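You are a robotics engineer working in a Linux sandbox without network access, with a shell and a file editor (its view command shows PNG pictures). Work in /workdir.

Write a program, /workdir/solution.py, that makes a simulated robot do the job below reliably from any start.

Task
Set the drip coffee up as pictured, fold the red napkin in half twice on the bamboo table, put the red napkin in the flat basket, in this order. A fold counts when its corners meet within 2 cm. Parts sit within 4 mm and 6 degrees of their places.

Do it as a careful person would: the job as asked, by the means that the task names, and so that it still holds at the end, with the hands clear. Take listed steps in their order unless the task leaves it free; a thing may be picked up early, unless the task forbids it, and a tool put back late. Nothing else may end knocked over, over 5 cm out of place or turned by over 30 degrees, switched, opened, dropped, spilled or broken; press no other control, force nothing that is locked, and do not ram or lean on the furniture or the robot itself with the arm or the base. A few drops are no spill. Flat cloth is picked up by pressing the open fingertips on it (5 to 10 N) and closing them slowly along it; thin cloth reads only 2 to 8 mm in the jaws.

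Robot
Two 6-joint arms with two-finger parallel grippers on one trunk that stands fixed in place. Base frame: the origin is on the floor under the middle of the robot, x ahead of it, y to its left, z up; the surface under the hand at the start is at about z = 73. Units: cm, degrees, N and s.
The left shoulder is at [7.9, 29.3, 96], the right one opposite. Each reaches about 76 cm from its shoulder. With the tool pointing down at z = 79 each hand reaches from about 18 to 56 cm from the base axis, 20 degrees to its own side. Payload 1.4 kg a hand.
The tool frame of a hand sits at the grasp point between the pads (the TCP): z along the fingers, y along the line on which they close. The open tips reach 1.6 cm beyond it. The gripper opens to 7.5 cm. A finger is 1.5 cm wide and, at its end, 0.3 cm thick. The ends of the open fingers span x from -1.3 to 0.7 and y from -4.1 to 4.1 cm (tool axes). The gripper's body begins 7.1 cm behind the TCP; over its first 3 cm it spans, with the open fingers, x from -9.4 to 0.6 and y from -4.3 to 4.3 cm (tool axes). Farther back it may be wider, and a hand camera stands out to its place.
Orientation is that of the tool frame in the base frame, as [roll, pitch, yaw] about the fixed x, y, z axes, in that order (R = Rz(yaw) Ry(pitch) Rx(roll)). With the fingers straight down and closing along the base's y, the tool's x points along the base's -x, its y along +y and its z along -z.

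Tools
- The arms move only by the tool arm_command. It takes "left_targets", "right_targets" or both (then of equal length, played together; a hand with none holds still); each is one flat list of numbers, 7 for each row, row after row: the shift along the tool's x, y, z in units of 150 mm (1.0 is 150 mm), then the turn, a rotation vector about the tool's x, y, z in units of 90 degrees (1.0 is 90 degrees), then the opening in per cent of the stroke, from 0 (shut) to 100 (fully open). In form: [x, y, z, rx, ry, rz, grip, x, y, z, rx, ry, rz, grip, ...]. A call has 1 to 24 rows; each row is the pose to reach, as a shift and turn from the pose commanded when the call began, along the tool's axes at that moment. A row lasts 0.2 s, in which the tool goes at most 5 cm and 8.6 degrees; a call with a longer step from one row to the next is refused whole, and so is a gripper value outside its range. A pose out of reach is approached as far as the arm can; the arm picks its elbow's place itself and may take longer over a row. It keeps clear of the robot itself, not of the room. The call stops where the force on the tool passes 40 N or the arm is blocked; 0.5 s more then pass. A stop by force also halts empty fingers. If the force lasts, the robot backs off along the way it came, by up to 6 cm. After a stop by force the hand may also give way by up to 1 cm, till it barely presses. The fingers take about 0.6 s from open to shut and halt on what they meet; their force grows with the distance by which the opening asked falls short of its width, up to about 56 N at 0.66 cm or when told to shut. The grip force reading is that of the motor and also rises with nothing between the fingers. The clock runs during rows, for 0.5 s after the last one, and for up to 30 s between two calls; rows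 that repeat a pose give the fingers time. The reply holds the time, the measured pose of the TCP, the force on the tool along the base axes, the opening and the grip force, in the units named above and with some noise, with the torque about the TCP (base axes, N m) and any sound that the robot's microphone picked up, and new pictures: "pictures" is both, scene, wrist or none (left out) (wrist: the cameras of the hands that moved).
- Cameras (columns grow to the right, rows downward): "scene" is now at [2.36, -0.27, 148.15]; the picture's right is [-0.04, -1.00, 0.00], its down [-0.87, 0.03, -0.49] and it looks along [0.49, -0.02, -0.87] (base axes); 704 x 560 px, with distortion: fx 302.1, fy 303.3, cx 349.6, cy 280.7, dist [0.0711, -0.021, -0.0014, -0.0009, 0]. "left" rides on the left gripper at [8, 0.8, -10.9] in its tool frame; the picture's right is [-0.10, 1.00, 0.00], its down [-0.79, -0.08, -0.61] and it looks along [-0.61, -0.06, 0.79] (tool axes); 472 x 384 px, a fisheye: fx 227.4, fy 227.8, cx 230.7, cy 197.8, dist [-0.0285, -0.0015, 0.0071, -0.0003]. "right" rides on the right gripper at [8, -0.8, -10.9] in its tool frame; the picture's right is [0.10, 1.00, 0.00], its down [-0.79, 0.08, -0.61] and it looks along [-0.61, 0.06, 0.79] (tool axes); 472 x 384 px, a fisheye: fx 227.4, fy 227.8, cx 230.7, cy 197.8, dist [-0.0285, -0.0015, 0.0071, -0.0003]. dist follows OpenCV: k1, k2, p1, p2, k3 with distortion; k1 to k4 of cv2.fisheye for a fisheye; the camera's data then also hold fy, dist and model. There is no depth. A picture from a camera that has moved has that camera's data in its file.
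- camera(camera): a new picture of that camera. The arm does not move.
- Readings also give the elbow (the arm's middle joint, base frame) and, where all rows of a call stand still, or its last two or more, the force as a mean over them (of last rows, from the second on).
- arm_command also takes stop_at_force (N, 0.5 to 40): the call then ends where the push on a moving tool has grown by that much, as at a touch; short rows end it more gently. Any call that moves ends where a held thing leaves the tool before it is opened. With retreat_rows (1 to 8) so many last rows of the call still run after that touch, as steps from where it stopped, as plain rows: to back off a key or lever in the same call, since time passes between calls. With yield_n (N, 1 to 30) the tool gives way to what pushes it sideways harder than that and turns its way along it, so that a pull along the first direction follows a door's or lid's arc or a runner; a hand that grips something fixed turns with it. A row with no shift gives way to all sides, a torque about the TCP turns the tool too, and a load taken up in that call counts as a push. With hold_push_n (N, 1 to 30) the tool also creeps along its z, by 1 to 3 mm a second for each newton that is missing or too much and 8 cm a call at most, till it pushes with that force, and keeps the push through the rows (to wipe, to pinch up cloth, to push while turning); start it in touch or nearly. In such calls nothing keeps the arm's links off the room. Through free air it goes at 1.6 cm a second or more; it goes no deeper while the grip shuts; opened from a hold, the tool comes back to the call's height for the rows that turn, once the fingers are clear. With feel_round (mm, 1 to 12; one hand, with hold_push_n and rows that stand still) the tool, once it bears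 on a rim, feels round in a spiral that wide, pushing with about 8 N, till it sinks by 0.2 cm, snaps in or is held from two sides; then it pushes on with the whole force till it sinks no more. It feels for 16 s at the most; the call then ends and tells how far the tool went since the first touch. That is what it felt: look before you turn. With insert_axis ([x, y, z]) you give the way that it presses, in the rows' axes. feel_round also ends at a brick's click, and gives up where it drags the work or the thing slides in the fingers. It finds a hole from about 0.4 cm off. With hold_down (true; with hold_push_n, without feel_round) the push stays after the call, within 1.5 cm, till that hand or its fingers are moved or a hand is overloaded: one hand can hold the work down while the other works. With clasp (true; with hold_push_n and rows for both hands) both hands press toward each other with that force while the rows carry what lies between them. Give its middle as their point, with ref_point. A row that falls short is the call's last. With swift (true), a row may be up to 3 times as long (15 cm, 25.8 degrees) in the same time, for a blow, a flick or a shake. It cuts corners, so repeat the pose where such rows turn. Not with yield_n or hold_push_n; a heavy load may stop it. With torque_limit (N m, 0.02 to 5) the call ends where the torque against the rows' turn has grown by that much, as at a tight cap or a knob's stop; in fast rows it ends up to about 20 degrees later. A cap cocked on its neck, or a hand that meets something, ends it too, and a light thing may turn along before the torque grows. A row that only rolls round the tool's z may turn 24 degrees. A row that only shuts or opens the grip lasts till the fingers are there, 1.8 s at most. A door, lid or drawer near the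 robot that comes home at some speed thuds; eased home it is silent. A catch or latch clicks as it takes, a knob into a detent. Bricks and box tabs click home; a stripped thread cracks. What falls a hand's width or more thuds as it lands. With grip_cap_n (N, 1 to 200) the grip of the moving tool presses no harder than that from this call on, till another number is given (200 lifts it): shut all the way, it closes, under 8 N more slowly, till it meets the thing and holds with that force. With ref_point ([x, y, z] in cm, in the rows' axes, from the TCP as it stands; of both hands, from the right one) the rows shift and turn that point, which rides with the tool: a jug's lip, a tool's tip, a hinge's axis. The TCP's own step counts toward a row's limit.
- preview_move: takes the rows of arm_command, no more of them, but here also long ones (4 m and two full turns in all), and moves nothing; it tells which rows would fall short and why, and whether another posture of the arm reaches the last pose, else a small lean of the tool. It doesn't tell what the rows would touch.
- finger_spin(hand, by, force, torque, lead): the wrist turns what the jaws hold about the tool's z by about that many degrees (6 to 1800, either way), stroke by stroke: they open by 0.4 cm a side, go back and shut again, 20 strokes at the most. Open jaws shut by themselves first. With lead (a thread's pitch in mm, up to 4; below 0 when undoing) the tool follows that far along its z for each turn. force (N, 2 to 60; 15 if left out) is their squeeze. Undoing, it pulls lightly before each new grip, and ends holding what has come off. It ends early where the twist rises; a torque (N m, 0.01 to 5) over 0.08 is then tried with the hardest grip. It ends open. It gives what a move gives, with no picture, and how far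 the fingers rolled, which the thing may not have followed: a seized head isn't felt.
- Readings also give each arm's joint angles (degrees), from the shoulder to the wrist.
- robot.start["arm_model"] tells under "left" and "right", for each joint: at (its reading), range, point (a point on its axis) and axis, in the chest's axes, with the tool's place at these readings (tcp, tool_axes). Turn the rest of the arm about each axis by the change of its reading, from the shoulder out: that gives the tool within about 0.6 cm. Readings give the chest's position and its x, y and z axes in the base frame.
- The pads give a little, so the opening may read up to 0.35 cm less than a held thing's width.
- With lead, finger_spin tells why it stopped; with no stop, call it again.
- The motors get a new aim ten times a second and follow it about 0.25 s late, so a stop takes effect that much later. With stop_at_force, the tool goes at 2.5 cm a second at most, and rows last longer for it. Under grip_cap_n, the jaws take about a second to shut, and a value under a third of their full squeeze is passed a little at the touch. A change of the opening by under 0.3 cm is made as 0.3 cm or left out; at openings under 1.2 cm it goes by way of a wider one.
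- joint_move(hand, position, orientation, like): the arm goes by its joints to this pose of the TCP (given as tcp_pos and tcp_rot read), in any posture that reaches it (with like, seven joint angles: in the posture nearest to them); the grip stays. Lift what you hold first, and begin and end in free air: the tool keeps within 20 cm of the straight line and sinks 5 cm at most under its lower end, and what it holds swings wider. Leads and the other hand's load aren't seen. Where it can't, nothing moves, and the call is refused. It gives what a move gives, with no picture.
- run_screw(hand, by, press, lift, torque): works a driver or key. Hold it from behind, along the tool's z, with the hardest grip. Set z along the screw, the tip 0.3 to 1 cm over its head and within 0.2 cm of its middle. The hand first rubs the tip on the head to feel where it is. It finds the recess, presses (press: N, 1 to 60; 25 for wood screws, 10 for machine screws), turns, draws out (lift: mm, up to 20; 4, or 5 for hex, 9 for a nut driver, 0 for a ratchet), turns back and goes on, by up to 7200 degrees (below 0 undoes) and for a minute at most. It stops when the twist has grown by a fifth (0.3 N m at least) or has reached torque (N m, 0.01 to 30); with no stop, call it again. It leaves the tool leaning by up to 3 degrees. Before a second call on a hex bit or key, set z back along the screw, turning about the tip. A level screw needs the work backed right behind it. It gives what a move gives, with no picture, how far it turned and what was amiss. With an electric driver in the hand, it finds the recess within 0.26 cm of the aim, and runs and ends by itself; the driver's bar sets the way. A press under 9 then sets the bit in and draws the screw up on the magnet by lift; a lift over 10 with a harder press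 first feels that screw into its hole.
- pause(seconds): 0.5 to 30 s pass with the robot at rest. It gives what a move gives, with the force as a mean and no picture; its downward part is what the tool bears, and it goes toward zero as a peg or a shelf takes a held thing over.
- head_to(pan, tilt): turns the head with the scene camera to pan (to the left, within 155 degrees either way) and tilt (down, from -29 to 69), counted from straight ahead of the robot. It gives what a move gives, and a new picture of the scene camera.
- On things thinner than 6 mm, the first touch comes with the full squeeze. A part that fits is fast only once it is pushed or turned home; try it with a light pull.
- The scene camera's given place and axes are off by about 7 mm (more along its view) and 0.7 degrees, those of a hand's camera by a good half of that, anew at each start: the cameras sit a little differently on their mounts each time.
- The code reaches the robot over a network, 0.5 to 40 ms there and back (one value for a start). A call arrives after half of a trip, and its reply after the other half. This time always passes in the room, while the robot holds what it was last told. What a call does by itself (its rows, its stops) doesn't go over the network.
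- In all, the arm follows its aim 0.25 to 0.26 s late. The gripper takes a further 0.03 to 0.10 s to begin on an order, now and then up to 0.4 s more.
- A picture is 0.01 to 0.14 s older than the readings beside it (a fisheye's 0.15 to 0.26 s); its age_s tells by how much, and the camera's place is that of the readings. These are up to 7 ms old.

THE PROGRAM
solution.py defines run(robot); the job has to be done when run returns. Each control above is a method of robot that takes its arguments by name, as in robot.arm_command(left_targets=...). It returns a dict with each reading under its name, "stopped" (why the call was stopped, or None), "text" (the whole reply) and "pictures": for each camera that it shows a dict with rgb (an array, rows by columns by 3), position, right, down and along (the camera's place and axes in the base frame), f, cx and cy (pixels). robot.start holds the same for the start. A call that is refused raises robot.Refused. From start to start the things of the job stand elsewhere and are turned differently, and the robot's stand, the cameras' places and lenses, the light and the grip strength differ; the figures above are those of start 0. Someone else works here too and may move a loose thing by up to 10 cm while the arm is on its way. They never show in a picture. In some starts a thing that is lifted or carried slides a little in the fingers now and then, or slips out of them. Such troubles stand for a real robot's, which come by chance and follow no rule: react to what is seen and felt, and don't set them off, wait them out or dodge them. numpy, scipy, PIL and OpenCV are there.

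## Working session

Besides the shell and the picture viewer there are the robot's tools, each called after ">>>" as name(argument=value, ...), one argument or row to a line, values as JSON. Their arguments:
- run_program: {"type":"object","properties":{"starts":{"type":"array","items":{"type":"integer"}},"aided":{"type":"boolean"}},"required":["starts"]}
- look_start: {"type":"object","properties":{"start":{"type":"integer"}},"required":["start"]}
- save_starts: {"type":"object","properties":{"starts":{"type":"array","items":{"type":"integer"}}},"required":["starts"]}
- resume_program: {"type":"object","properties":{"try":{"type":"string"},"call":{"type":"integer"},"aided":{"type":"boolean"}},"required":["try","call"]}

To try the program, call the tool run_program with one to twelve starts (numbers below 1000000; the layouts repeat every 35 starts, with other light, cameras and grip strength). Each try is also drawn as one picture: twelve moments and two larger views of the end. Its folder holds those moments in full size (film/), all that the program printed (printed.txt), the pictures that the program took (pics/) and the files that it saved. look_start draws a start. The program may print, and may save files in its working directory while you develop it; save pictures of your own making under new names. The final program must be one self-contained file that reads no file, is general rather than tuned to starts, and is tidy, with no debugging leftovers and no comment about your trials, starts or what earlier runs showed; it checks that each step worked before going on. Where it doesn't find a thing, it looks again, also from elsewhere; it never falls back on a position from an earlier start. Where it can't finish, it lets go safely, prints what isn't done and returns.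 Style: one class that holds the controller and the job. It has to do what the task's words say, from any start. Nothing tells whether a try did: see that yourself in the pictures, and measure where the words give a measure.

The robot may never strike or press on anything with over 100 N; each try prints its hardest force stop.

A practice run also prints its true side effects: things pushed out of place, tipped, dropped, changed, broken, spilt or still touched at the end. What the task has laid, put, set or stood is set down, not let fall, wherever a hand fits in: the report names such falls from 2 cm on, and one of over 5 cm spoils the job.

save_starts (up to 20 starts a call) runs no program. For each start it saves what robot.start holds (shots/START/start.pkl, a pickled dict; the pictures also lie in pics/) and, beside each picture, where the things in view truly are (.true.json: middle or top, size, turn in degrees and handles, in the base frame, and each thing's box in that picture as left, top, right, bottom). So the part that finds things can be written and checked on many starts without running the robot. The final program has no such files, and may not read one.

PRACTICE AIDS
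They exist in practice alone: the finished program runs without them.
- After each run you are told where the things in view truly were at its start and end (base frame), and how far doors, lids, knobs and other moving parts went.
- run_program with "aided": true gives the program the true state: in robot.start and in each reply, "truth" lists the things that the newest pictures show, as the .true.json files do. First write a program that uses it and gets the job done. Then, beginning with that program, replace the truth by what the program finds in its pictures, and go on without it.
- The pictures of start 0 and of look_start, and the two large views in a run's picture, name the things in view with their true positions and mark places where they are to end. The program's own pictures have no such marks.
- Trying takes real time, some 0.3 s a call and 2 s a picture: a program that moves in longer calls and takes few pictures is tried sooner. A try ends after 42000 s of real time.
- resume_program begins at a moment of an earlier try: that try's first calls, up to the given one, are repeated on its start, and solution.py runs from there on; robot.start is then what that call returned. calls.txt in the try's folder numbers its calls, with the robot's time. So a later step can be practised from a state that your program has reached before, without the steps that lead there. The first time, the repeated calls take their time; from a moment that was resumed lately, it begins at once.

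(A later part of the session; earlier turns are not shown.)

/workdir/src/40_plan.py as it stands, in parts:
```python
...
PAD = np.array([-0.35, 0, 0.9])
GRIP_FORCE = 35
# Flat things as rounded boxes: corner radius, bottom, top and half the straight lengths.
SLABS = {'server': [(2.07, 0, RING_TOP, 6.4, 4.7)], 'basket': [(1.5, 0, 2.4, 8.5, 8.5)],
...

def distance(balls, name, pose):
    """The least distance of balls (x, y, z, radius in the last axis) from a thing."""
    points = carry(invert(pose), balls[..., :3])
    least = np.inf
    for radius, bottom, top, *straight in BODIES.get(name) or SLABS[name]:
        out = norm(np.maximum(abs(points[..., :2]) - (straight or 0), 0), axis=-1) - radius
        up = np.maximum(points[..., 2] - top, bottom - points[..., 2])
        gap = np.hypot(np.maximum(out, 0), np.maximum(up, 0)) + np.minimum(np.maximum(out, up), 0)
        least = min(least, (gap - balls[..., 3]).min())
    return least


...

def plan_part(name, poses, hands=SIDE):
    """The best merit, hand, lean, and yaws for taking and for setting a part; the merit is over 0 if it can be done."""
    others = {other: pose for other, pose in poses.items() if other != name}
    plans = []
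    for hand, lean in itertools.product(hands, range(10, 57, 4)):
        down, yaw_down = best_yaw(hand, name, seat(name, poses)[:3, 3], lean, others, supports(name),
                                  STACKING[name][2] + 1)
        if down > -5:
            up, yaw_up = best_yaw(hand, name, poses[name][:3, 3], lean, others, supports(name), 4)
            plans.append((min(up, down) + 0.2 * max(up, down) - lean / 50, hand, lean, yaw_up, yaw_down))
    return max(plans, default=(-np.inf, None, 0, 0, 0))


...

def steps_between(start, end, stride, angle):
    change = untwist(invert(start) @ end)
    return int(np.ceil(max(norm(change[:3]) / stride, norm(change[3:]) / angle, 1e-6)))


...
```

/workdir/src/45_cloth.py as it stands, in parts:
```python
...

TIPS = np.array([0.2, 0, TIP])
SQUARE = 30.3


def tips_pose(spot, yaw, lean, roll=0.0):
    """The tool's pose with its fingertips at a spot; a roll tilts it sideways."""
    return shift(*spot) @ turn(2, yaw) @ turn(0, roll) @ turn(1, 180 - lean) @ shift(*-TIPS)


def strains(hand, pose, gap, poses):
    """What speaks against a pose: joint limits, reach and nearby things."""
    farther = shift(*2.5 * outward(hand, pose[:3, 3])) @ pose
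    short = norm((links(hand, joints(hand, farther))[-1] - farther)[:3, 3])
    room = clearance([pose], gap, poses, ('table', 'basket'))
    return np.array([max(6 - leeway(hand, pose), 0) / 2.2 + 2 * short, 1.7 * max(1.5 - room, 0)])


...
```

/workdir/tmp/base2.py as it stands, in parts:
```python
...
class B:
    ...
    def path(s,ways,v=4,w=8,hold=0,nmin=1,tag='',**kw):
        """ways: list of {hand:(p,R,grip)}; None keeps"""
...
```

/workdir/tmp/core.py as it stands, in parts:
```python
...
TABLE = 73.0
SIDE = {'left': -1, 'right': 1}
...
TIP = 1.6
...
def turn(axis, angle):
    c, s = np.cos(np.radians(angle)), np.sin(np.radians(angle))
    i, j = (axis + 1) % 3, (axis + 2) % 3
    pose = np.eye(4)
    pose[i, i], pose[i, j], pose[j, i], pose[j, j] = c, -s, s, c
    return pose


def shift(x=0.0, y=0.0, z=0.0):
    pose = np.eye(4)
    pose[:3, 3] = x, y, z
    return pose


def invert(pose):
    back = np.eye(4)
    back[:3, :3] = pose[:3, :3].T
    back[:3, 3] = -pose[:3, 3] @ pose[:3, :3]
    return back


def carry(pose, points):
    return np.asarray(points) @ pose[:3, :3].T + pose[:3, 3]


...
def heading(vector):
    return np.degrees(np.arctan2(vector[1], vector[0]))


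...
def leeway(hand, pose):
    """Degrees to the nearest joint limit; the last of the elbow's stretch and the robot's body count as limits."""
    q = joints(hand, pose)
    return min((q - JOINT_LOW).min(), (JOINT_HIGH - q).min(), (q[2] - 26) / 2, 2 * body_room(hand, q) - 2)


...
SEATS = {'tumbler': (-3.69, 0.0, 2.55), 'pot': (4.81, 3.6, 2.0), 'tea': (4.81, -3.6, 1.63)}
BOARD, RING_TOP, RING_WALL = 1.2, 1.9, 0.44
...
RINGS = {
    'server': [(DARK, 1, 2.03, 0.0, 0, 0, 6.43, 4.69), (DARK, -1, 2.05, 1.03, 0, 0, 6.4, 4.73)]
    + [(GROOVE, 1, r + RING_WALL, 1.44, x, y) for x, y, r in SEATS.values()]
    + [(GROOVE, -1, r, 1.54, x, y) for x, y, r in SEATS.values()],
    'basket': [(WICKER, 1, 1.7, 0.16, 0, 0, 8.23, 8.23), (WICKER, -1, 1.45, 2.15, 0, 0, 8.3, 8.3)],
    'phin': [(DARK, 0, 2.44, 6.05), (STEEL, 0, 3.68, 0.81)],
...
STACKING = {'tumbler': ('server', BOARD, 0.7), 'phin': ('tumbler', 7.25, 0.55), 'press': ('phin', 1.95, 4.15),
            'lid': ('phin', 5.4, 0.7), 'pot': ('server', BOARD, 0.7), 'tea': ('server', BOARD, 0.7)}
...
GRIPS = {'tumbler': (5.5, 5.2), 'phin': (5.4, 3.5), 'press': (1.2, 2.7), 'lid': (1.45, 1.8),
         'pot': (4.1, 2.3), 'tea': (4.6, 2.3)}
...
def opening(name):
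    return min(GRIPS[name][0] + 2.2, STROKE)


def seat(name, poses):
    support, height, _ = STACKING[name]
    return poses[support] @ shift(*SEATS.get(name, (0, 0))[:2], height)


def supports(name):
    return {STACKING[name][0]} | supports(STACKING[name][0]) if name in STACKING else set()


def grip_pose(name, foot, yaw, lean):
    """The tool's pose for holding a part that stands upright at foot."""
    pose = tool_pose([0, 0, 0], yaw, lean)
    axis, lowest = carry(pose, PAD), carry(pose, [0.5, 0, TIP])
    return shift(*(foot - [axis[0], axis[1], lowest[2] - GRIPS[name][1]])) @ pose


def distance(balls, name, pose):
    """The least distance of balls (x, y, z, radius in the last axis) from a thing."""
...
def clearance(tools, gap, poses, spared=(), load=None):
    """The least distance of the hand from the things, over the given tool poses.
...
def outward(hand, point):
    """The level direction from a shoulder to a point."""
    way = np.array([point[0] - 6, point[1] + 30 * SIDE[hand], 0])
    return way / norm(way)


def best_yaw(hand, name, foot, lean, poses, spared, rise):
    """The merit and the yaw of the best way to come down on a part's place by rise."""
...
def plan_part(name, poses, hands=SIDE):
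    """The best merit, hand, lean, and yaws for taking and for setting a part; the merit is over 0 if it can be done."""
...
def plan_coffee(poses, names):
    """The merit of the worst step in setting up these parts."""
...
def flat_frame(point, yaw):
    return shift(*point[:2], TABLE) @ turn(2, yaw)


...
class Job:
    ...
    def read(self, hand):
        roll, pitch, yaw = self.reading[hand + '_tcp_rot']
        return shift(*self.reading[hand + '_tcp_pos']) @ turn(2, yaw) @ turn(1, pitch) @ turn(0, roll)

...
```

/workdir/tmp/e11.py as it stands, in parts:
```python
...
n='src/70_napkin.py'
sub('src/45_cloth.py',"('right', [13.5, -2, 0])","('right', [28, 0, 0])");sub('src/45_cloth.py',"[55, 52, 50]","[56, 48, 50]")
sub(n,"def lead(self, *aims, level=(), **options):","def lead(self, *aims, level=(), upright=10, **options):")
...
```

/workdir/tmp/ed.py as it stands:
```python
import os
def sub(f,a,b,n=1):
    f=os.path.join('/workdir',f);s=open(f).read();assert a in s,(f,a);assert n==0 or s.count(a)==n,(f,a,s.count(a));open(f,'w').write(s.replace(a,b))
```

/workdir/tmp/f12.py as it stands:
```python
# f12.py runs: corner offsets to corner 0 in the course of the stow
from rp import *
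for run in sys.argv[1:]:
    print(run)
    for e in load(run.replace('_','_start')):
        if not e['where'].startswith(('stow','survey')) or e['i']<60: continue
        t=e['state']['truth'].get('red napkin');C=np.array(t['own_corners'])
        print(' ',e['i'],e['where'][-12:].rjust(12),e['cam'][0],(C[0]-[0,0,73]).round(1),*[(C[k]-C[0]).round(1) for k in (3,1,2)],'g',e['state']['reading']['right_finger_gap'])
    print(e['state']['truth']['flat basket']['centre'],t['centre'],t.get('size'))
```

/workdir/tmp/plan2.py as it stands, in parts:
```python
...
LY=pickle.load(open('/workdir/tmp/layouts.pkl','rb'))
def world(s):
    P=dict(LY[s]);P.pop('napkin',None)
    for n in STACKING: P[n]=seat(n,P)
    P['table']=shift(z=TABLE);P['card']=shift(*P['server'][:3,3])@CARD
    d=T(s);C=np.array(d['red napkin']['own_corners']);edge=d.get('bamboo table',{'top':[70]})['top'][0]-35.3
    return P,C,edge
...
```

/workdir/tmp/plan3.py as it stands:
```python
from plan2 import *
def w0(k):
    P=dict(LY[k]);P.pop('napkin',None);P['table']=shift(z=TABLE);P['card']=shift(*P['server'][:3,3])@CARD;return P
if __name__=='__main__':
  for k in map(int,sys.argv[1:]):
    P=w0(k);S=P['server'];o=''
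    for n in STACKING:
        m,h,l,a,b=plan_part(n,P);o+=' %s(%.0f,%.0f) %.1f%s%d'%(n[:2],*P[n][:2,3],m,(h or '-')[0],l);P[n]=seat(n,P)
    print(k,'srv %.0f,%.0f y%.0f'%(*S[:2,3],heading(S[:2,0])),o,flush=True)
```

```bash
cd /workdir/tmp && cat > plan4.py <<'E'
from plan3 import *
import core
def rim(S): 
    return np.array([[*carry(S,[x,y,1]),2.07] for x in np.linspace(-6.4,6.4,6) for y in np.linspace(-4.7,4.7,4)])
for k in map(int,sys.argv[1:]):
    P0=w0(k);print('layout',k)
    for dx in (0,-2,-4,-8):
      o='dx %d:'%dx
      for th in (-50,-28,-14,0,14,28,50):
        P=dict(P0);S=P['server']=shift(dx)@P['server']@turn(2,th)
        room=min(distance(rim(S),n,P[n]) for n in P if n not in('server','table'))
        for n in ('tumbler','phin','press','lid'): P[n]=seat(n,P)
        ms=[]
        for n in ('pot','tea'): ms.append(max(plan_part(n,P)[0],-9));P[n]=seat(n,P)
        o+=' | %d: %.1f %.1f r%.1f'%(th,*ms,room)
      print(o,flush=True)
E
(python3 plan4.py 5 18 27 > m1.txt & python3 plan4.py 23 24 31 > m2.txt; wait); cat m1.txt m2.txt; ls ../shots/23/
```

```text
layout 5
dx 0: | -50: 4.1 4.4 r-1.2 | -28: 2.5 4.4 r0.0 | -14: -9.0 4.4 r1.3 | 0: -9.0 4.2 r0.5 | 14: -9.0 4.0 r-0.5 | 28: -9.0 3.8 r-1.2 | 50: -9.0 2.2 r-1.3
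dx -2: | -50: 4.1 4.4 r0.6 | -28: 3.4 4.4 r1.9 | -14: 2.4 4.4 r3.2 | 0: -9.0 4.2 r2.4 | 14: -9.0 4.1 r1.3 | 28: -9.0 3.8 r0.6 | 50: -9.0 2.5 r0.5
dx -4: | -50: 4.3 4.4 r0.1 | -28: 4.0 4.5 r1.0 | -14: 2.7 4.4 r2.3 | 0: 2.3 4.2 r1.2 | 14: -9.0 4.1 r-0.2 | 28: -9.0 3.9 r-0.7 | 50: -9.0 3.4 r0.4
dx -8: | -50: 4.4 4.4 r-1.8 | -28: 4.2 4.4 r-1.8 | -14: 3.9 4.4 r-1.7 | 0: 3.7 4.3 r-2.6 | 14: 2.5 4.2 r-3.1 | 28: 1.4 4.1 r-3.1 | 50: -9.0 3.7 r-2.8
layout 18
dx 0: | -50: 4.3 4.3 r-1.0 | -28: 3.9 4.3 r0.3 | -14: 3.8 4.2 r1.5 | 0: 1.9 4.1 r0.2 | 14: -9.0 4.0 r-0.7 | 28: -9.0 3.8 r-1.3 | 50: -9.0 2.2 r-1.2
dx -2: | -50: 4.3 4.3 r0.8 | -28: 4.0 4.3 r2.2 | -14: 3.7 4.2 r3.4 | 0: 3.3 4.1 r2.1 | 14: 1.4 4.0 r1.1 | 28: -9.0 3.8 r0.5 | 50: -9.0 3.5 r0.5
dx -4: | -50: 4.4 4.3 r-1.0 | -28: 4.1 4.3 r1.0 | -14: 3.9 4.2 r1.5 | 0: 3.7 4.2 r1.4 | 14: 2.4 4.1 r0.9 | 28: -9.0 3.9 r-0.4 | 50: -9.0 3.5 r-1.4
dx -8: | -50: 4.3 4.3 r-2.3 | -28: 4.2 4.3 r-1.8 | -14: 4.0 4.2 r-1.8 | 0: 3.8 4.2 r-1.8 | 14: 3.6 4.1 r-1.8 | 28: 2.5 4.0 r-2.3 | 50: -9.0 3.7 r-2.3
layout 27
dx 0: | -50: 3.2 -9.0 r-1.4 | -28: 3.8 -9.0 r-0.6 | -14: 4.1 -9.0 r0.3 | 0: 4.3 2.0 r1.5 | 14: 4.4 2.6 r0.2 | 28: 4.5 2.7 r-0.7 | 50: 4.7 3.4 r-1.4
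dx -2: | -50: 3.6 -9.0 r-0.4 | -28: 3.8 -9.0 r1.2 | -14: 4.1 1.5 r1.5 | 0: 4.3 2.7 r1.0 | 14: 4.5 2.6 r0.0 | 28: 4.5 2.8 r-1.4 | 50: 4.7 3.6 r-1.2
dx -4: | -50: 3.6 -9.0 r-1.6 | -28: 3.9 -9.0 r-0.6 | -14: 4.1 2.4 r-0.5 | 0: 4.3 2.6 r-0.9 | 14: 4.5 2.8 r-1.7 | 28: 4.5 2.8 r-2.3 | 50: 4.7 3.7 r-1.8
dx -8: | -50: 3.7 -9.0 r-2.3 | -28: 4.2 2.1 r-2.3 | -14: 4.3 2.6 r-2.3 | 0: 4.3 2.5 r-2.3 | 14: 4.5 2.7 r-2.3 | 28: 4.5 3.1 r-2.3 | 50: 4.3 3.8 r-2.3
layout 23
dx 0: | -50: -9.0 3.8 r-1.3 | -28: -9.0 3.1 r-1.2 | -14: -9.0 -9.0 r-0.7 | 0: -9.0 -9.0 r-0.2 | 14: -9.0 -9.0 r-1.0 | 28: 3.2 -9.0 r-1.4 | 50: 3.7 -9.0 r-1.1
dx -2: | -50: -9.0 3.8 r-0.1 | -28: -9.0 3.2 r-0.4 | -14: -9.0 -9.0 r0.7 | 0: -9.0 -9.0 r1.0 | 14: -9.0 -9.0 r0.7 | 28: 3.2 -9.0 r-0.5 | 50: 3.8 -9.0 r-0.0
dx -4: | -50: -9.0 3.8 r-1.7 | -28: -9.0 3.6 r-1.8 | -14: -9.0 2.6 r-1.3 | 0: -9.0 -9.0 r-0.8 | 14: 2.6 -9.0 r-1.3 | 28: 3.5 -9.0 r-1.8 | 50: 3.7 -9.0 r-1.7
dx -8: | -50: 2.9 4.0 r-2.6 | -28: 2.4 3.6 r-2.1 | -14: 2.4 3.6 r-2.3 | 0: 2.5 3.4 r-2.3 | 14: 3.3 2.6 r-2.4 | 28: 4.0 2.4 r-2.3 | 50: 4.2 2.4 r-2.5
layout 24
dx 0: | -50: 4.2 4.5 r-0.8 | -28: 3.9 4.4 r0.7 | -14: 3.5 4.3 r1.1 | 0: 2.0 4.1 r-0.1 | 14: -9.0 4.0 r-0.9 | 28: -9.0 3.7 r-1.3 | 50: -9.0 1.9 r-1.1
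dx -2: | -50: 4.2 4.5 r0.9 | -28: 3.9 4.4 r2.6 | -14: 3.7 4.3 r3.0 | 0: 3.1 4.2 r1.7 | 14: 1.3 4.0 r0.9 | 28: -9.0 3.8 r0.2 | 50: -9.0 2.9 r0.3
dx -4: | -50: 4.3 4.5 r-0.9 | -28: 4.0 4.4 r0.9 | -14: 3.7 4.3 r1.2 | 0: 3.4 4.2 r0.8 | 14: 2.0 4.1 r-0.1 | 28: -9.0 3.9 r-1.6 | 50: -9.0 3.2 r-1.6
dx -8: | -50: 4.2 4.5 r-2.3 | -28: 4.1 4.4 r-2.0 | -14: 3.9 4.3 r-1.8 | 0: 3.7 4.2 r-2.0 | 14: 3.4 4.1 r-2.3 | 28: 2.0 4.0 r-2.3 | 50: -9.0 3.6 r-2.3
layout 31
dx 0: | -50: 4.1 4.3 r-1.4 | -28: 3.9 4.4 r-0.6 | -14: 3.5 4.3 r0.3 | 0: 2.4 4.3 r1.5 | 14: 1.7 4.2 r0.2 | 28: -9.0 4.0 r-0.7 | 50: -9.0 3.6 r-1.4
dx -2: | -50: 4.1 4.3 r-1.8 | -28: 4.0 4.4 r-1.7 | -14: 3.8 4.3 r-0.3 | 0: 3.6 4.3 r0.6 | 14: 2.8 4.2 r0.4 | 28: 1.5 4.1 r0.2 | 50: -9.0 3.7 r-1.2
dx -4: | -50: 4.2 4.3 r-1.8 | -28: 4.0 4.4 r-2.3 | -14: 3.9 4.3 r-1.8 | 0: 3.7 4.3 r-1.2 | 14: 3.0 4.2 r-1.5 | 28: 2.2 4.1 r-1.2 | 50: -9.0 3.7 r-1.8
dx -8: | -50: 4.2 4.3 r-2.3 | -28: 4.1 4.4 r-2.3 | -14: 4.0 4.4 r-2.7 | 0: 3.8 4.3 r-3.1 | 14: 3.7 4.2 r-3.0 | 28: 3.5 4.1 r-3.1 | 50: -9.0 3.8 r-3.1
pics
start.pkl
```

```bash
cd /workdir/tmp && cat > plan5.py <<'E'
from plan3 import *
for k,name in ((8,'pot'),(23,'pot'),(23,'tea'),(33,'pot'),(7,'pot')):
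    P=w0(k)
    for n in STACKING:
        if n==name: break
        P[n]=seat(n,P)
    others={o:p for o,p in P.items() if o!=name};print(k,name,P[name][:2,3],'basket',P['basket'][:2,3])
    for hand in SIDE:
        o=hand[0]
        for lean in (-40,-30,-20,-10,0,10,30,45,56,64):
            d=best_yaw(hand,name,seat(name,P)[:3,3],lean,others,supports(name),1.7);u=best_yaw(hand,name,P[name][:3,3],lean,others,supports(name),4)
            o+=' | %d: up %.1f@%d dn %.1f@%d'%(lean,max(u[0],-99),u[1],max(d[0],-99),d[1])
        print(o)
E
python3 plan5.py
```

```text
8 pot [ 22. -29.] basket [ 38. -38.]
l | -40: up -99.0@0 dn -99.0@0 | -30: up -99.0@0 dn -99.0@0 | -20: up -99.0@0 dn -99.0@0 | -10: up -99.0@0 dn -99.0@0 | 0: up -99.0@0 dn -99.0@0 | 10: up -99.0@0 dn -99.0@0 | 30: up -99.0@0 dn -99.0@0 | 45: up -99.0@0 dn -99.0@0 | 56: up -99.0@0 dn -15.7@-45 | 64: up -99.0@0 dn -14.3@-15
r | -40: up -10.2@-15 dn -99.0@0 | -30: up 3.0@-15 dn -10.5@-78 | -20: up 3.2@4 dn 2.1@-78 | -10: up -99.0@0 dn 2.0@-78 | 0: up -99.0@0 dn -10.5@-78 | 10: up -99.0@0 dn 3.9@-18 | 30: up -99.0@0 dn 3.7@91 | 45: up -99.0@0 dn 3.9@71 | 56: up -99.0@0 dn 3.8@81 | 64: up -99.0@0 dn -9.5@81
23 pot [ 35. -34.] basket [ 51. -47.]
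l | -40: up -99.0@0 dn -99.0@0 | -30: up -99.0@0 dn -99.0@0 | -20: up -99.0@0 dn -99.0@0 | -10: up -99.0@0 dn -99.0@0 | 0: up -99.0@0 dn -99.0@0 | 10: up -99.0@0 dn -99.0@0 | 30: up -99.0@0 dn -99.0@0 | 45: up -99.0@0 dn -99.0@0 | 56: up 3.3@-65 dn -99.0@0 | 64: up -11.8@-65 dn -99.0@0
r | -40: up 3.2@82 dn -99.0@0 | -30: up 3.8@-47 dn -99.0@0 | -20: up 4.0@12 dn -99.0@0 | -10: up 4.2@-7 dn -99.0@0 | 0: up 4.3@-7 dn -99.0@0 | 10: up 4.3@-7 dn -99.0@0 | 30: up 4.1@-37 dn -99.0@0 | 45: up 4.1@-47 dn -11.7@39 | 56: up 3.0@-57 dn -10.7@-40 | 64: up -12.2@-67 dn -10.4@-40
23 tea [ 44. -32.] basket [ 51. -47.]
l | -40: up -99.0@0 dn -99.0@0 | -30: up -99.0@0 dn -99.0@0 | -20: up -99.0@0 dn -99.0@0 | -10: up -99.0@0 dn -99.0@0 | 0: up -99.0@0 dn -99.0@0 | 10: up -99.0@0 dn -99.0@0 | 30: up -99.0@0 dn -99.0@0 | 45: up -99.0@0 dn -99.0@0 | 56: up -99.0@0 dn -99.0@0 | 64: up -12.2@-58 dn -99.0@0
r | -40: up 3.3@67 dn -99.0@0 | -30: up 3.7@57 dn -99.0@0 | -20: up 3.9@37 dn -99.0@0 | -10: up 4.2@-2 dn -99.0@0 | 0: up 4.2@-2 dn -99.0@0 | 10: up 4.2@-2 dn -99.0@0 | 30: up 4.2@-2 dn -99.0@0 | 45: up 4.2@-2 dn -11.6@-7 | 56: up 3.4@-2 dn -10.0@52 | 64: up -11.9@-22 dn -12.7@32
33 pot [ 27. -33.] basket [ 41. -43.]
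l | -40: up -99.0@0 dn -99.0@0 | -30: up -99.0@0 dn -99.0@0 | -20: up -99.0@0 dn -99.0@0 | -10: up -99.0@0 dn -99.0@0 | 0: up -99.0@0 dn -99.0@0 | 10: up -99.0@0 dn -99.0@0 | 30: up -99.0@0 dn -99.0@0 | 45: up 3.3@-91 dn -99.0@0 | 56: up 2.8@-111 dn -99.0@0 | 64: up -12.2@-111 dn -99.0@0
r | -40: up 2.9@62 dn -99.0@0 | -30: up 3.6@-27 dn -99.0@0 | -20: up 4.1@-17 dn -99.0@0 | -10: up 3.8@-47 dn -99.0@0 | 0: up 3.5@-57 dn -99.0@0 | 10: up 3.3@-67 dn -99.0@0 | 30: up 3.0@-67 dn 2.5@23 | 45: up 2.8@-87 dn 3.9@53 | 56: up -99.0@0 dn 3.9@63 | 64: up -99.0@0 dn -9.4@53
7 pot [ 26. -32.] basket [ 36. -48.]
l | -40: up -99.0@0 dn -99.0@0 | -30: up -99.0@0 dn -99.0@0 | -20: up -99.0@0 dn -99.0@0 | -10: up -99.0@0 dn -99.0@0 | 0: up -99.0@0 dn -99.0@0 | 10: up -99.0@0 dn -99.0@0 | 30: up -99.0@0 dn -99.0@0 | 45: up 3.5@-91 dn -99.0@0 | 56: up 2.8@-111 dn -99.0@0 | 64: up -12.2@-111 dn -99.0@0
r | -40: up 3.3@63 dn -99.0@0 | -30: up 3.6@63 dn -99.0@0 | -20: up 4.1@3 dn 2.8@-87 | -10: up 3.8@-56 dn 3.2@-87 | 0: up 3.6@-66 dn 3.4@-87 | 10: up 3.4@-66 dn 4.0@-7 | 30: up 3.1@-76 dn 3.1@92 | 45: up 3.0@-86 dn 3.7@62 | 56: up -99.0@0 dn 3.7@72 | 64: up -99.0@0 dn -9.4@62
```

View /workdir/shots/23/pics/000_scene.png

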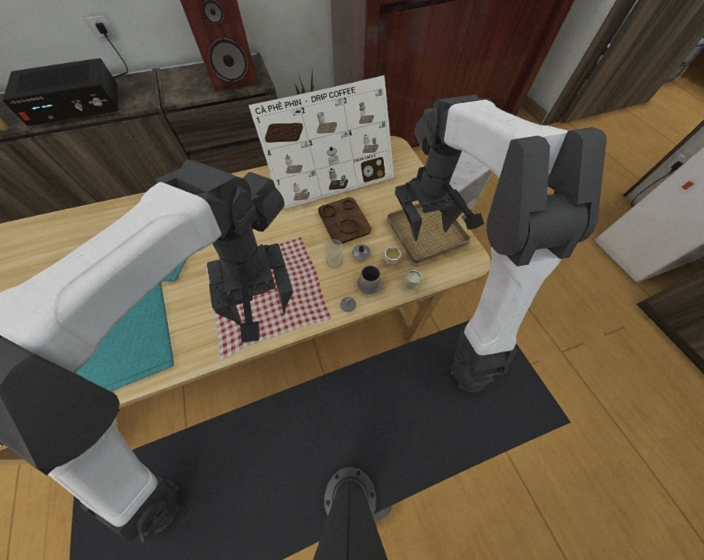

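```bash
cd /workdir/tmp && cat > plan6.py <<'E'
from plan3 import *
import core
for n,(x,y,r) in SEATS.items(): GRIPS['r'+n]=(2*r+.88,.15)
core.opening=lambda n:min(GRIPS[n][0]+1.2,7.5)
for k in (23,5):
    P=w0(k)
    for stage in (None,'tumbler','phin','press','lid'):
        if stage: P[stage]=seat(stage,P)
        if stage=='press': continue
        o='%d %s'%(k,stage)
        for ring,(x,y,r) in SEATS.items():
            foot=carry(P['server'],[x,y,BOARD]);best=[]
            for hand,lean,sw in itertools.product(SIDE,range(20,60,4),range(-80,81,5)):
                yaw=heading(outward(hand,foot))+sw;T=grip_pose('r'+ring,foot,yaw,lean)
                if leeway(hand,T)>2: best.append((round(clearance([T],core.opening('r'+ring),P,('server','tumbler') if ring=='tumbler' else ('server',)),1),hand[0],lean,sw))
            o+=' | %s %s'%(ring,max(best,default=None))
        print(o,flush=True)
E
python3 plan6.py
```

```text
23 None | tumbler (np.float64(1.3), 'r', 48, -75) | pot (np.float64(1.3), 'r', 48, -45) | tea (np.float64(1.3), 'r', 48, 20)
23 tumbler | tumbler (np.float64(0.9), 'r', 36, 70) | pot (np.float64(0.5), 'r', 36, 5) | tea (np.float64(0.5), 'r', 36, -10)
23 phin | tumbler (np.float64(-0.5), 'r', 56, 35) | pot (np.float64(-0.8), 'r', 36, -5) | tea (np.float64(-0.3), 'r', 44, 40)
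23 lid | tumbler (np.float64(-0.7), 'r', 56, 35) | pot (np.float64(-0.8), 'r', 36, -5) | tea (np.float64(-0.3), 'r', 44, 40)
5 None | tumbler (np.float64(0.9), 'r', 44, 20) | pot (np.float64(1.0), 'r', 52, -5) | tea (np.float64(1.3), 'r', 44, 0)
5 tumbler | tumbler (np.float64(0.8), 'r', 52, -10) | pot (np.float64(-0.0), 'r', 52, 0) | tea (np.float64(1.3), 'r', 44, 0)
5 phin | tumbler (np.float64(-0.5), 'r', 56, 25) | pot (np.float64(-0.8), 'r', 56, 25) | tea (np.float64(1.3), 'r', 36, 30)
5 lid | tumbler (np.float64(-0.7), 'r', 56, 25) | pot (np.float64(-0.8), 'r', 56, 25) | tea (np.float64(1.3), 'r', 48, 0)
```

```bash
cd /workdir/tmp && cat > plan7.py <<'E'
from plan3 import *
OUT=np.array([[x,y,1,2.07] for x in np.linspace(-6.4,6.4,7) for y in (-4.7,-1.6,1.6,4.7)])
def slide(S,m,s): return shift(*np.multiply(m[:2],s))@S@turn(2,m[2]*s)
def awk(S):
    D={n:norm(carry(S,[x,y,0])[:2]-[6,-30]) for n,(x,y,_) in SEATS.items()}
    return max(D['pot']+1,D['tea']-1)*2-D['tumbler']
for k in map(int,sys.argv[1:]):
  for stage in (None,'tumbler'):
    P=w0(k);S=P['server'];P['napkin']=LY[k]['napkin'] if 'napkin' in LY[k] else flat_frame(np.mean(T(k)['red napkin']['own_corners'],0),0)
    O={n:p for n,p in P.items() if n not in('server','table',stage)};R=[];t0=time.time()
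    for m in itertools.product(range(-12,1,2),range(-9,16,3),range(-90,91,15)):
        B=np.array([np.column_stack([carry(slide(S,m,s),OUT[:,:3]),OUT[:,3]]) for s in (.25,.5,.75,1)])
        room=min(min(distance(B,n,p)+(n=='card')*.7,distance(B[-1],n,p)-.7) for n,p in O.items())
        if room>.3: R.append((awk(slide(S,m,1))+.2*norm(m[:2])+abs(m[2])/20,m,room))
    o='%d %s awk %.1f n%d t%.1f'%(k,stage,awk(S),len(R),time.time()-t0)
    for c,m,r in sorted(R)[:3]:
        Q=dict(P);Q['server']=slide(S,m,1);Q.pop('napkin')
        if stage: Q[stage]=seat(stage,Q)
        o+=' | %s c%.1f r%.1f m%.1f'%(m,c,r,plan_coffee(Q,[n for n in STACKING if n!=stage]))
    print(o,flush=True)
E
(python3 plan7.py 23 18 27 28 > m1.txt & python3 plan7.py 5 24 31 4 > m2.txt; wait); cat m1.txt m2.txt; cd ../runs; for d in 01[45]* 03[235]*; do s=${d##*start}; l=$((s%35)); case $l in 18|24|27|28|31|4|33|5|8|23) echo "$d L$l $(grep -c '^>>' $d/out.txt) $(grep '^>>' $d/out.txt | head -3 | tr '\n' ' ' | cut -c1-150)";; esac; done
```

```text
23 None awk 74.7 n3 t0.7 | (-2, 0, 0) c73.2 r0.3 m-inf | (-2, -3, -15) c74.9 r0.4 m-inf | (-2, 6, 0) c75.5 r0.5 m-inf
23 tumbler awk 74.7 n4 t0.7 | (-2, 0, 0) c73.2 r0.3 m-inf | (-2, 3, 0) c74.2 r0.4 m-inf | (-2, -3, -15) c74.9 r0.4 m-inf
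18 None awk 73.1 n28 t0.7 | (-2, 0, -45) c62.3 r0.3 m3.9 | (-2, -3, -45) c62.4 r0.3 m3.9 | (-2, 3, -45) c63.1 r0.3 m3.7
18 tumbler awk 73.1 n47 t0.7 | (-4, 6, -90) c56.6 r0.8 m3.7 | (-4, 6, -75) c57.7 r0.9 m3.7 | (-4, 6, -60) c59.7 r0.4 m3.8
27 None awk 67.8 n8 t0.7 | (-2, 0, 0) c66.3 r0.4 m2.7 | (-2, 3, 0) c67.7 r0.3 m2.4 | (0, 0, 0) c67.8 r0.8 m2.0
27 tumbler awk 67.8 n9 t0.7 | (-2, 0, 0) c66.3 r0.4 m2.7 | (-2, 6, 15) c67.0 r0.8 m2.6 | (-2, 3, 0) c67.7 r0.3 m2.4
28 None awk 73.9 n19 t0.7 | (-4, -3, 90) c54.6 r0.3 m4.2 | (-2, -3, 90) c55.9 r0.5 m4.1 | (-4, -3, 30) c66.3 r0.6 m3.6
28 tumbler awk 73.9 n43 t0.6 | (-4, -3, 90) c54.6 r0.6 m4.2 | (-2, -3, 90) c55.9 r0.5 m4.1 | (-2, 0, 90) c57.5 r0.5 m4.0
5 None awk 75.1 n22 t0.7 | (-2, 0, -90) c57.7 r0.4 m3.2 | (-2, -3, -90) c57.7 r0.4 m3.3 | (-2, -6, -90) c58.1 r0.4 m3.6
5 tumbler awk 75.1 n35 t0.7 | (-4, 0, -90) c56.1 r0.8 m3.9 | (-4, 3, -90) c56.7 r0.9 m3.6 | (-4, 0, -75) c57.6 r0.8 m3.9
24 None awk 73.0 n17 t0.7 | (-2, 0, -45) c62.8 r0.6 m4.2 | (-2, 0, -30) c65.9 r1.6 m3.9 | (-2, 3, -30) c66.1 r1.4 m4.0
24 tumbler awk 73.0 n17 t0.7 | (-2, 0, -45) c62.8 r0.6 m4.2 | (-2, 0, -30) c65.9 r1.6 m3.9 | (-2, 3, -30) c66.1 r1.4 m4.0
31 None awk 69.9 n4 t0.7 | (0, 0, 0) c69.9 r0.8 m2.4 | (0, -3, 0) c70.6 r0.8 m3.7 | (0, 3, 0) c70.6 r0.4 m2.3
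31 tumbler awk 69.9 n4 t0.6 | (0, 0, 0) c69.9 r0.8 m2.4 | (0, -3, 0) c70.6 r0.8 m3.7 | (0, 3, 0) c70.6 r0.4 m2.3
4 None awk 71.7 n101 t0.7 | (-6, -3, -90) c52.5 r0.5 m4.1 | (-6, -3, -75) c53.3 r1.1 m4.1 | (-4, -9, -90) c53.6 r0.6 m4.1
4 tumbler awk 71.7 n133 t0.6 | (-6, -3, -90) c52.5 r0.5 m4.1 | (-8, 0, -75) c52.5 r1.6 m4.1 | (-8, 0, -90) c52.7 r2.0 m4.1
```

```bash
cd /workdir && cp src/70_napkin.py tmp/70_v11.py
python3 - <<'E'
import sys;sys.path.insert(0,'tmp')
from ed import sub
f='src/40_plan.py'
s=open(f).read()
a=s.index('def plan_part');b=s.index('def steps_between')
s=s[:a]+'''def plan_part(name, poses, foot, leans=LEANS):
    """The best merit, hand, lean, and yaws for taking a part and setting it at foot; the merit is over 0 if it can be done."""
    others = {other: pose for other, pose in poses.items() if other != name}
    plans = []
    for hand, lean in itertools.product(SIDE, leans):
        down, yaw_down = best_yaw(hand, name, foot, lean, others, supports(name), STACKING[name][2] + 1)
        if down > -5:
            up, yaw_up = best_yaw(hand, name, poses[name][:3, 3], lean, others, supports(name), 4)
            plans.append((min(up, down) + 0.2 * max(up, down) - abs(lean) / 50, hand, lean, yaw_up, yaw_down))
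    return max(plans, default=(-np.inf, None, 0, 0, 0))


def seating_merit(poses):
    """The merit of the hardest place to come down on, when the parts are set up in their order."""
    poses, merits = dict(poses), []
    for name in STACKING:
        del poses[name]
        merits.append(max(best_yaw(hand, name, seat(name, poses)[:3, 3], lean, poses, supports(name), 2)[0]
                          for hand, lean in itertools.product(SIDE, LEANS)))
        poses[name] = seat(name, poses)
    return min(merits)


def free_spots(poses, cloth, edge):
    """Spots on the table within easy reach that keep off the things and the cloth, the roomiest first."""
    spots = np.array(list(itertools.product(np.arange(max(edge + 5, 30), 53, 2), range(-40, 10, 2), [TABLE])))
    rooms = [min(norm(cloth - spot, axis=1).min(), distance(np.append(spot, 5), 'server', poses['server']),
                 *(distance(np.append(spot, 0), name, pose) for name, pose in poses.items() if name in RINGS)) for spot in spots]
    return [spots[i] for i in np.argsort(rooms)[::-1] if rooms[i] > 4.5]


def ring_grip(way, poses):
    """The merit, hand, width and pose in the server's frame of the best grip round a ring for sliding it along way."""
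    grips = [(-np.inf,)]
    for (x, y, radius), hand, lean, swing in itertools.product(SEATS.values(), SIDE, range(16, 53, 6), range(-80, 81, 10)):
        foot, width = carry(way[0], [x, y, BOARD + 0.2]), 2 * (radius + RING_WALL)
        grip = invert(way[0]) @ tips_pose(foot, heading(outward(hand, foot)) + swing, lean)
        slack = min(leeway(hand, pose @ grip) for pose in way[::2])
        if slack > 3:
            room = clearance([pose @ grip for pose in way], width + 1.4, poses, ['server'])
            grips.append((min(room, 1.2) - 0.7 - 10 * (room < 0.7) + min(slack, 10) / 20 - lean / 200, hand, width, grip))
    return max(grips, key=lambda grip: grip[0])


def plan_slide(poses, cloth, wanted):
    """A short way for the empty server to where its seating merit is over wanted, and a grip for it; or None."""
    outline = np.array([[x, y, 1] for x in np.linspace(-6.4, 6.4, 7) for y in np.linspace(-4.7, 4.7, 4)])
    others, ways = {name: pose for name, pose in poses.items() if name not in ('server', 'table')}, []
    for x, y, angle in itertools.product(range(-8, 1), range(-6, 7, 3), range(-90, 91, 15)):
        way = [shift(x * share, y * share) @ poses['server'] @ turn(2, angle * share) for share in np.linspace(0, 1, 5)]
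        balls = np.array([np.column_stack([carry(pose, outline), np.full(len(outline), 2.07)]) for pose in way])
        if all(distance(balls[1:], name, pose) > min(1.0, distance(balls[0], name, pose)) for name, pose in others.items()) \\
                and distance(np.column_stack([cloth, np.ones(len(cloth))]), 'server', way[-1]) > 0:
            big, pot, tea = (norm(carry(way[-1], [*ring[:2], 0])[:2] - [6, -30]) for ring in SEATS.values())
            ways.append((max(2 * max(pot + 1, tea - 1) - big, 64) + 0.4 * np.hypot(x, y) + abs(angle) / 15, len(ways), way))
    for _, _, way in sorted(ways)[:6]:
        if seating_merit({**poses, 'server': way[-1]}) > wanted:
            merit, *grip = ring_grip(way, poses)
            if merit > 0:
                return way, *grip
    return None


'''+s[b:]
s=s.replace("GRIP_FORCE = 35\n","TIPS = np.array([0.2, 0, TIP])\nGRIP_FORCE = 35\nLEANS = range(10, 57, 4)\n")
s=s.replace('''def distance(balls''','''def tips_pose(spot, yaw, lean, roll=0.0):
    """The tool's pose with its fingertips at a spot; a roll tilts it sideways."""
    return shift(*spot) @ turn(2, yaw) @ turn(0, roll) @ turn(1, 180 - lean) @ shift(*-TIPS)


def distance(balls''')
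open(f,'w').write(s)
f='src/45_cloth.py'
s=open(f).read()
a=s.index('def tips_pose');b=s.index('def strains')
s=s[:a]+s[b:];s=s.replace("TIPS = np.array([0.2, 0, TIP])\n","")
open(f,'w').write(s)
E
./build.sh && cd tmp && cat > plan8.py <<'E'
from plan3 import *
for k in map(int,sys.argv[1:]):
    P=w0(k);C=np.array(T(k)['red napkin']['own_corners']);u=np.linspace(0,1,16)
    cloth=np.array([(C[0]*(1-a)+C[1]*a)*(1-b)+(C[3]*(1-a)+C[2]*a)*b for a in u for b in u]);edge=world(k)[2]
    t0=time.time();m=seating_merit(P);o='%d m%.1f t%.1f'%(k,m,time.time()-t0)
    for tries in range(3):
      if m<2.8:
        r=plan_slide(P,cloth,m+.6 if m>0 else 2)
        if r: 
            w,h,wd,g=r;o+=' slide %s %.0f %s w%.1f lean %.0f -> m%.1f'%((w[-1]-w[0])[:2,3],heading((invert(w[0])@w[-1])[:2,0]),h,wd,np.degrees(np.arccos(-g[2,2])),seating_merit({**P,'server':w[-1]}));break
        o+=' none'
        if m>0: break
        n=min(STACKING,key=lambda n:norm((P[n]-P['server'])[:3,3]));F=free_spots({a:b for a,b in P.items() if a!=n},cloth,edge)
        o+=' aside %s to %s (%d) m%.1f'%(n,F[0],len(F),plan_part(n,P,F[0])[0]);P[n]=shift(*F[0])
    print(o,'t%.1f'%(time.time()-t0),flush=True)
E
(python3 plan8.py 23 18 27 28 33 8 2 10 > m1.txt 2>&1 & python3 plan8.py 5 24 31 4 17 22 30 > m2.txt 2>&1; wait); cat m1.txt m2.txt
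```

```text
23 m-11.2 t1.4 none aside lid to [ 43. -14.  73.] (1) m4.4 slide [-8. -3.] 15 right w6.0 lean 22 -> m2.3 t14.9
18 m2.0 t1.2 slide [-2.  0.] -30 right w4.1 lean 34 -> m4.1 t4.4
27 m2.2 t1.3 slide [-2.  0.] -0 right w4.9 lean 28 -> m2.8 t4.5
28 m2.8 t1.3 t1.3
33 m4.0 t1.4 t1.4
8 m3.9 t1.9 t1.9
2 m4.1 t1.4 t1.4
10 m4.1 t1.2 t1.2
5 m-10.7 t1.2 slide [-3.  0.] -30 right w4.1 lean 34 -> m3.9 t4.4
24 m2.2 t1.2 slide [-2.  0.] -30 right w4.1 lean 28 -> m4.0 t4.5
31 m2.5 t1.2 slide [-1. -3.] -15 right w4.1 lean 28 -> m4.0 t4.2
4 m3.9 t1.2 t1.2
17 m3.8 t1.2 t1.2
22 m4.0 t1.2 t1.2
30 m3.9 t1.2 t1.2
```

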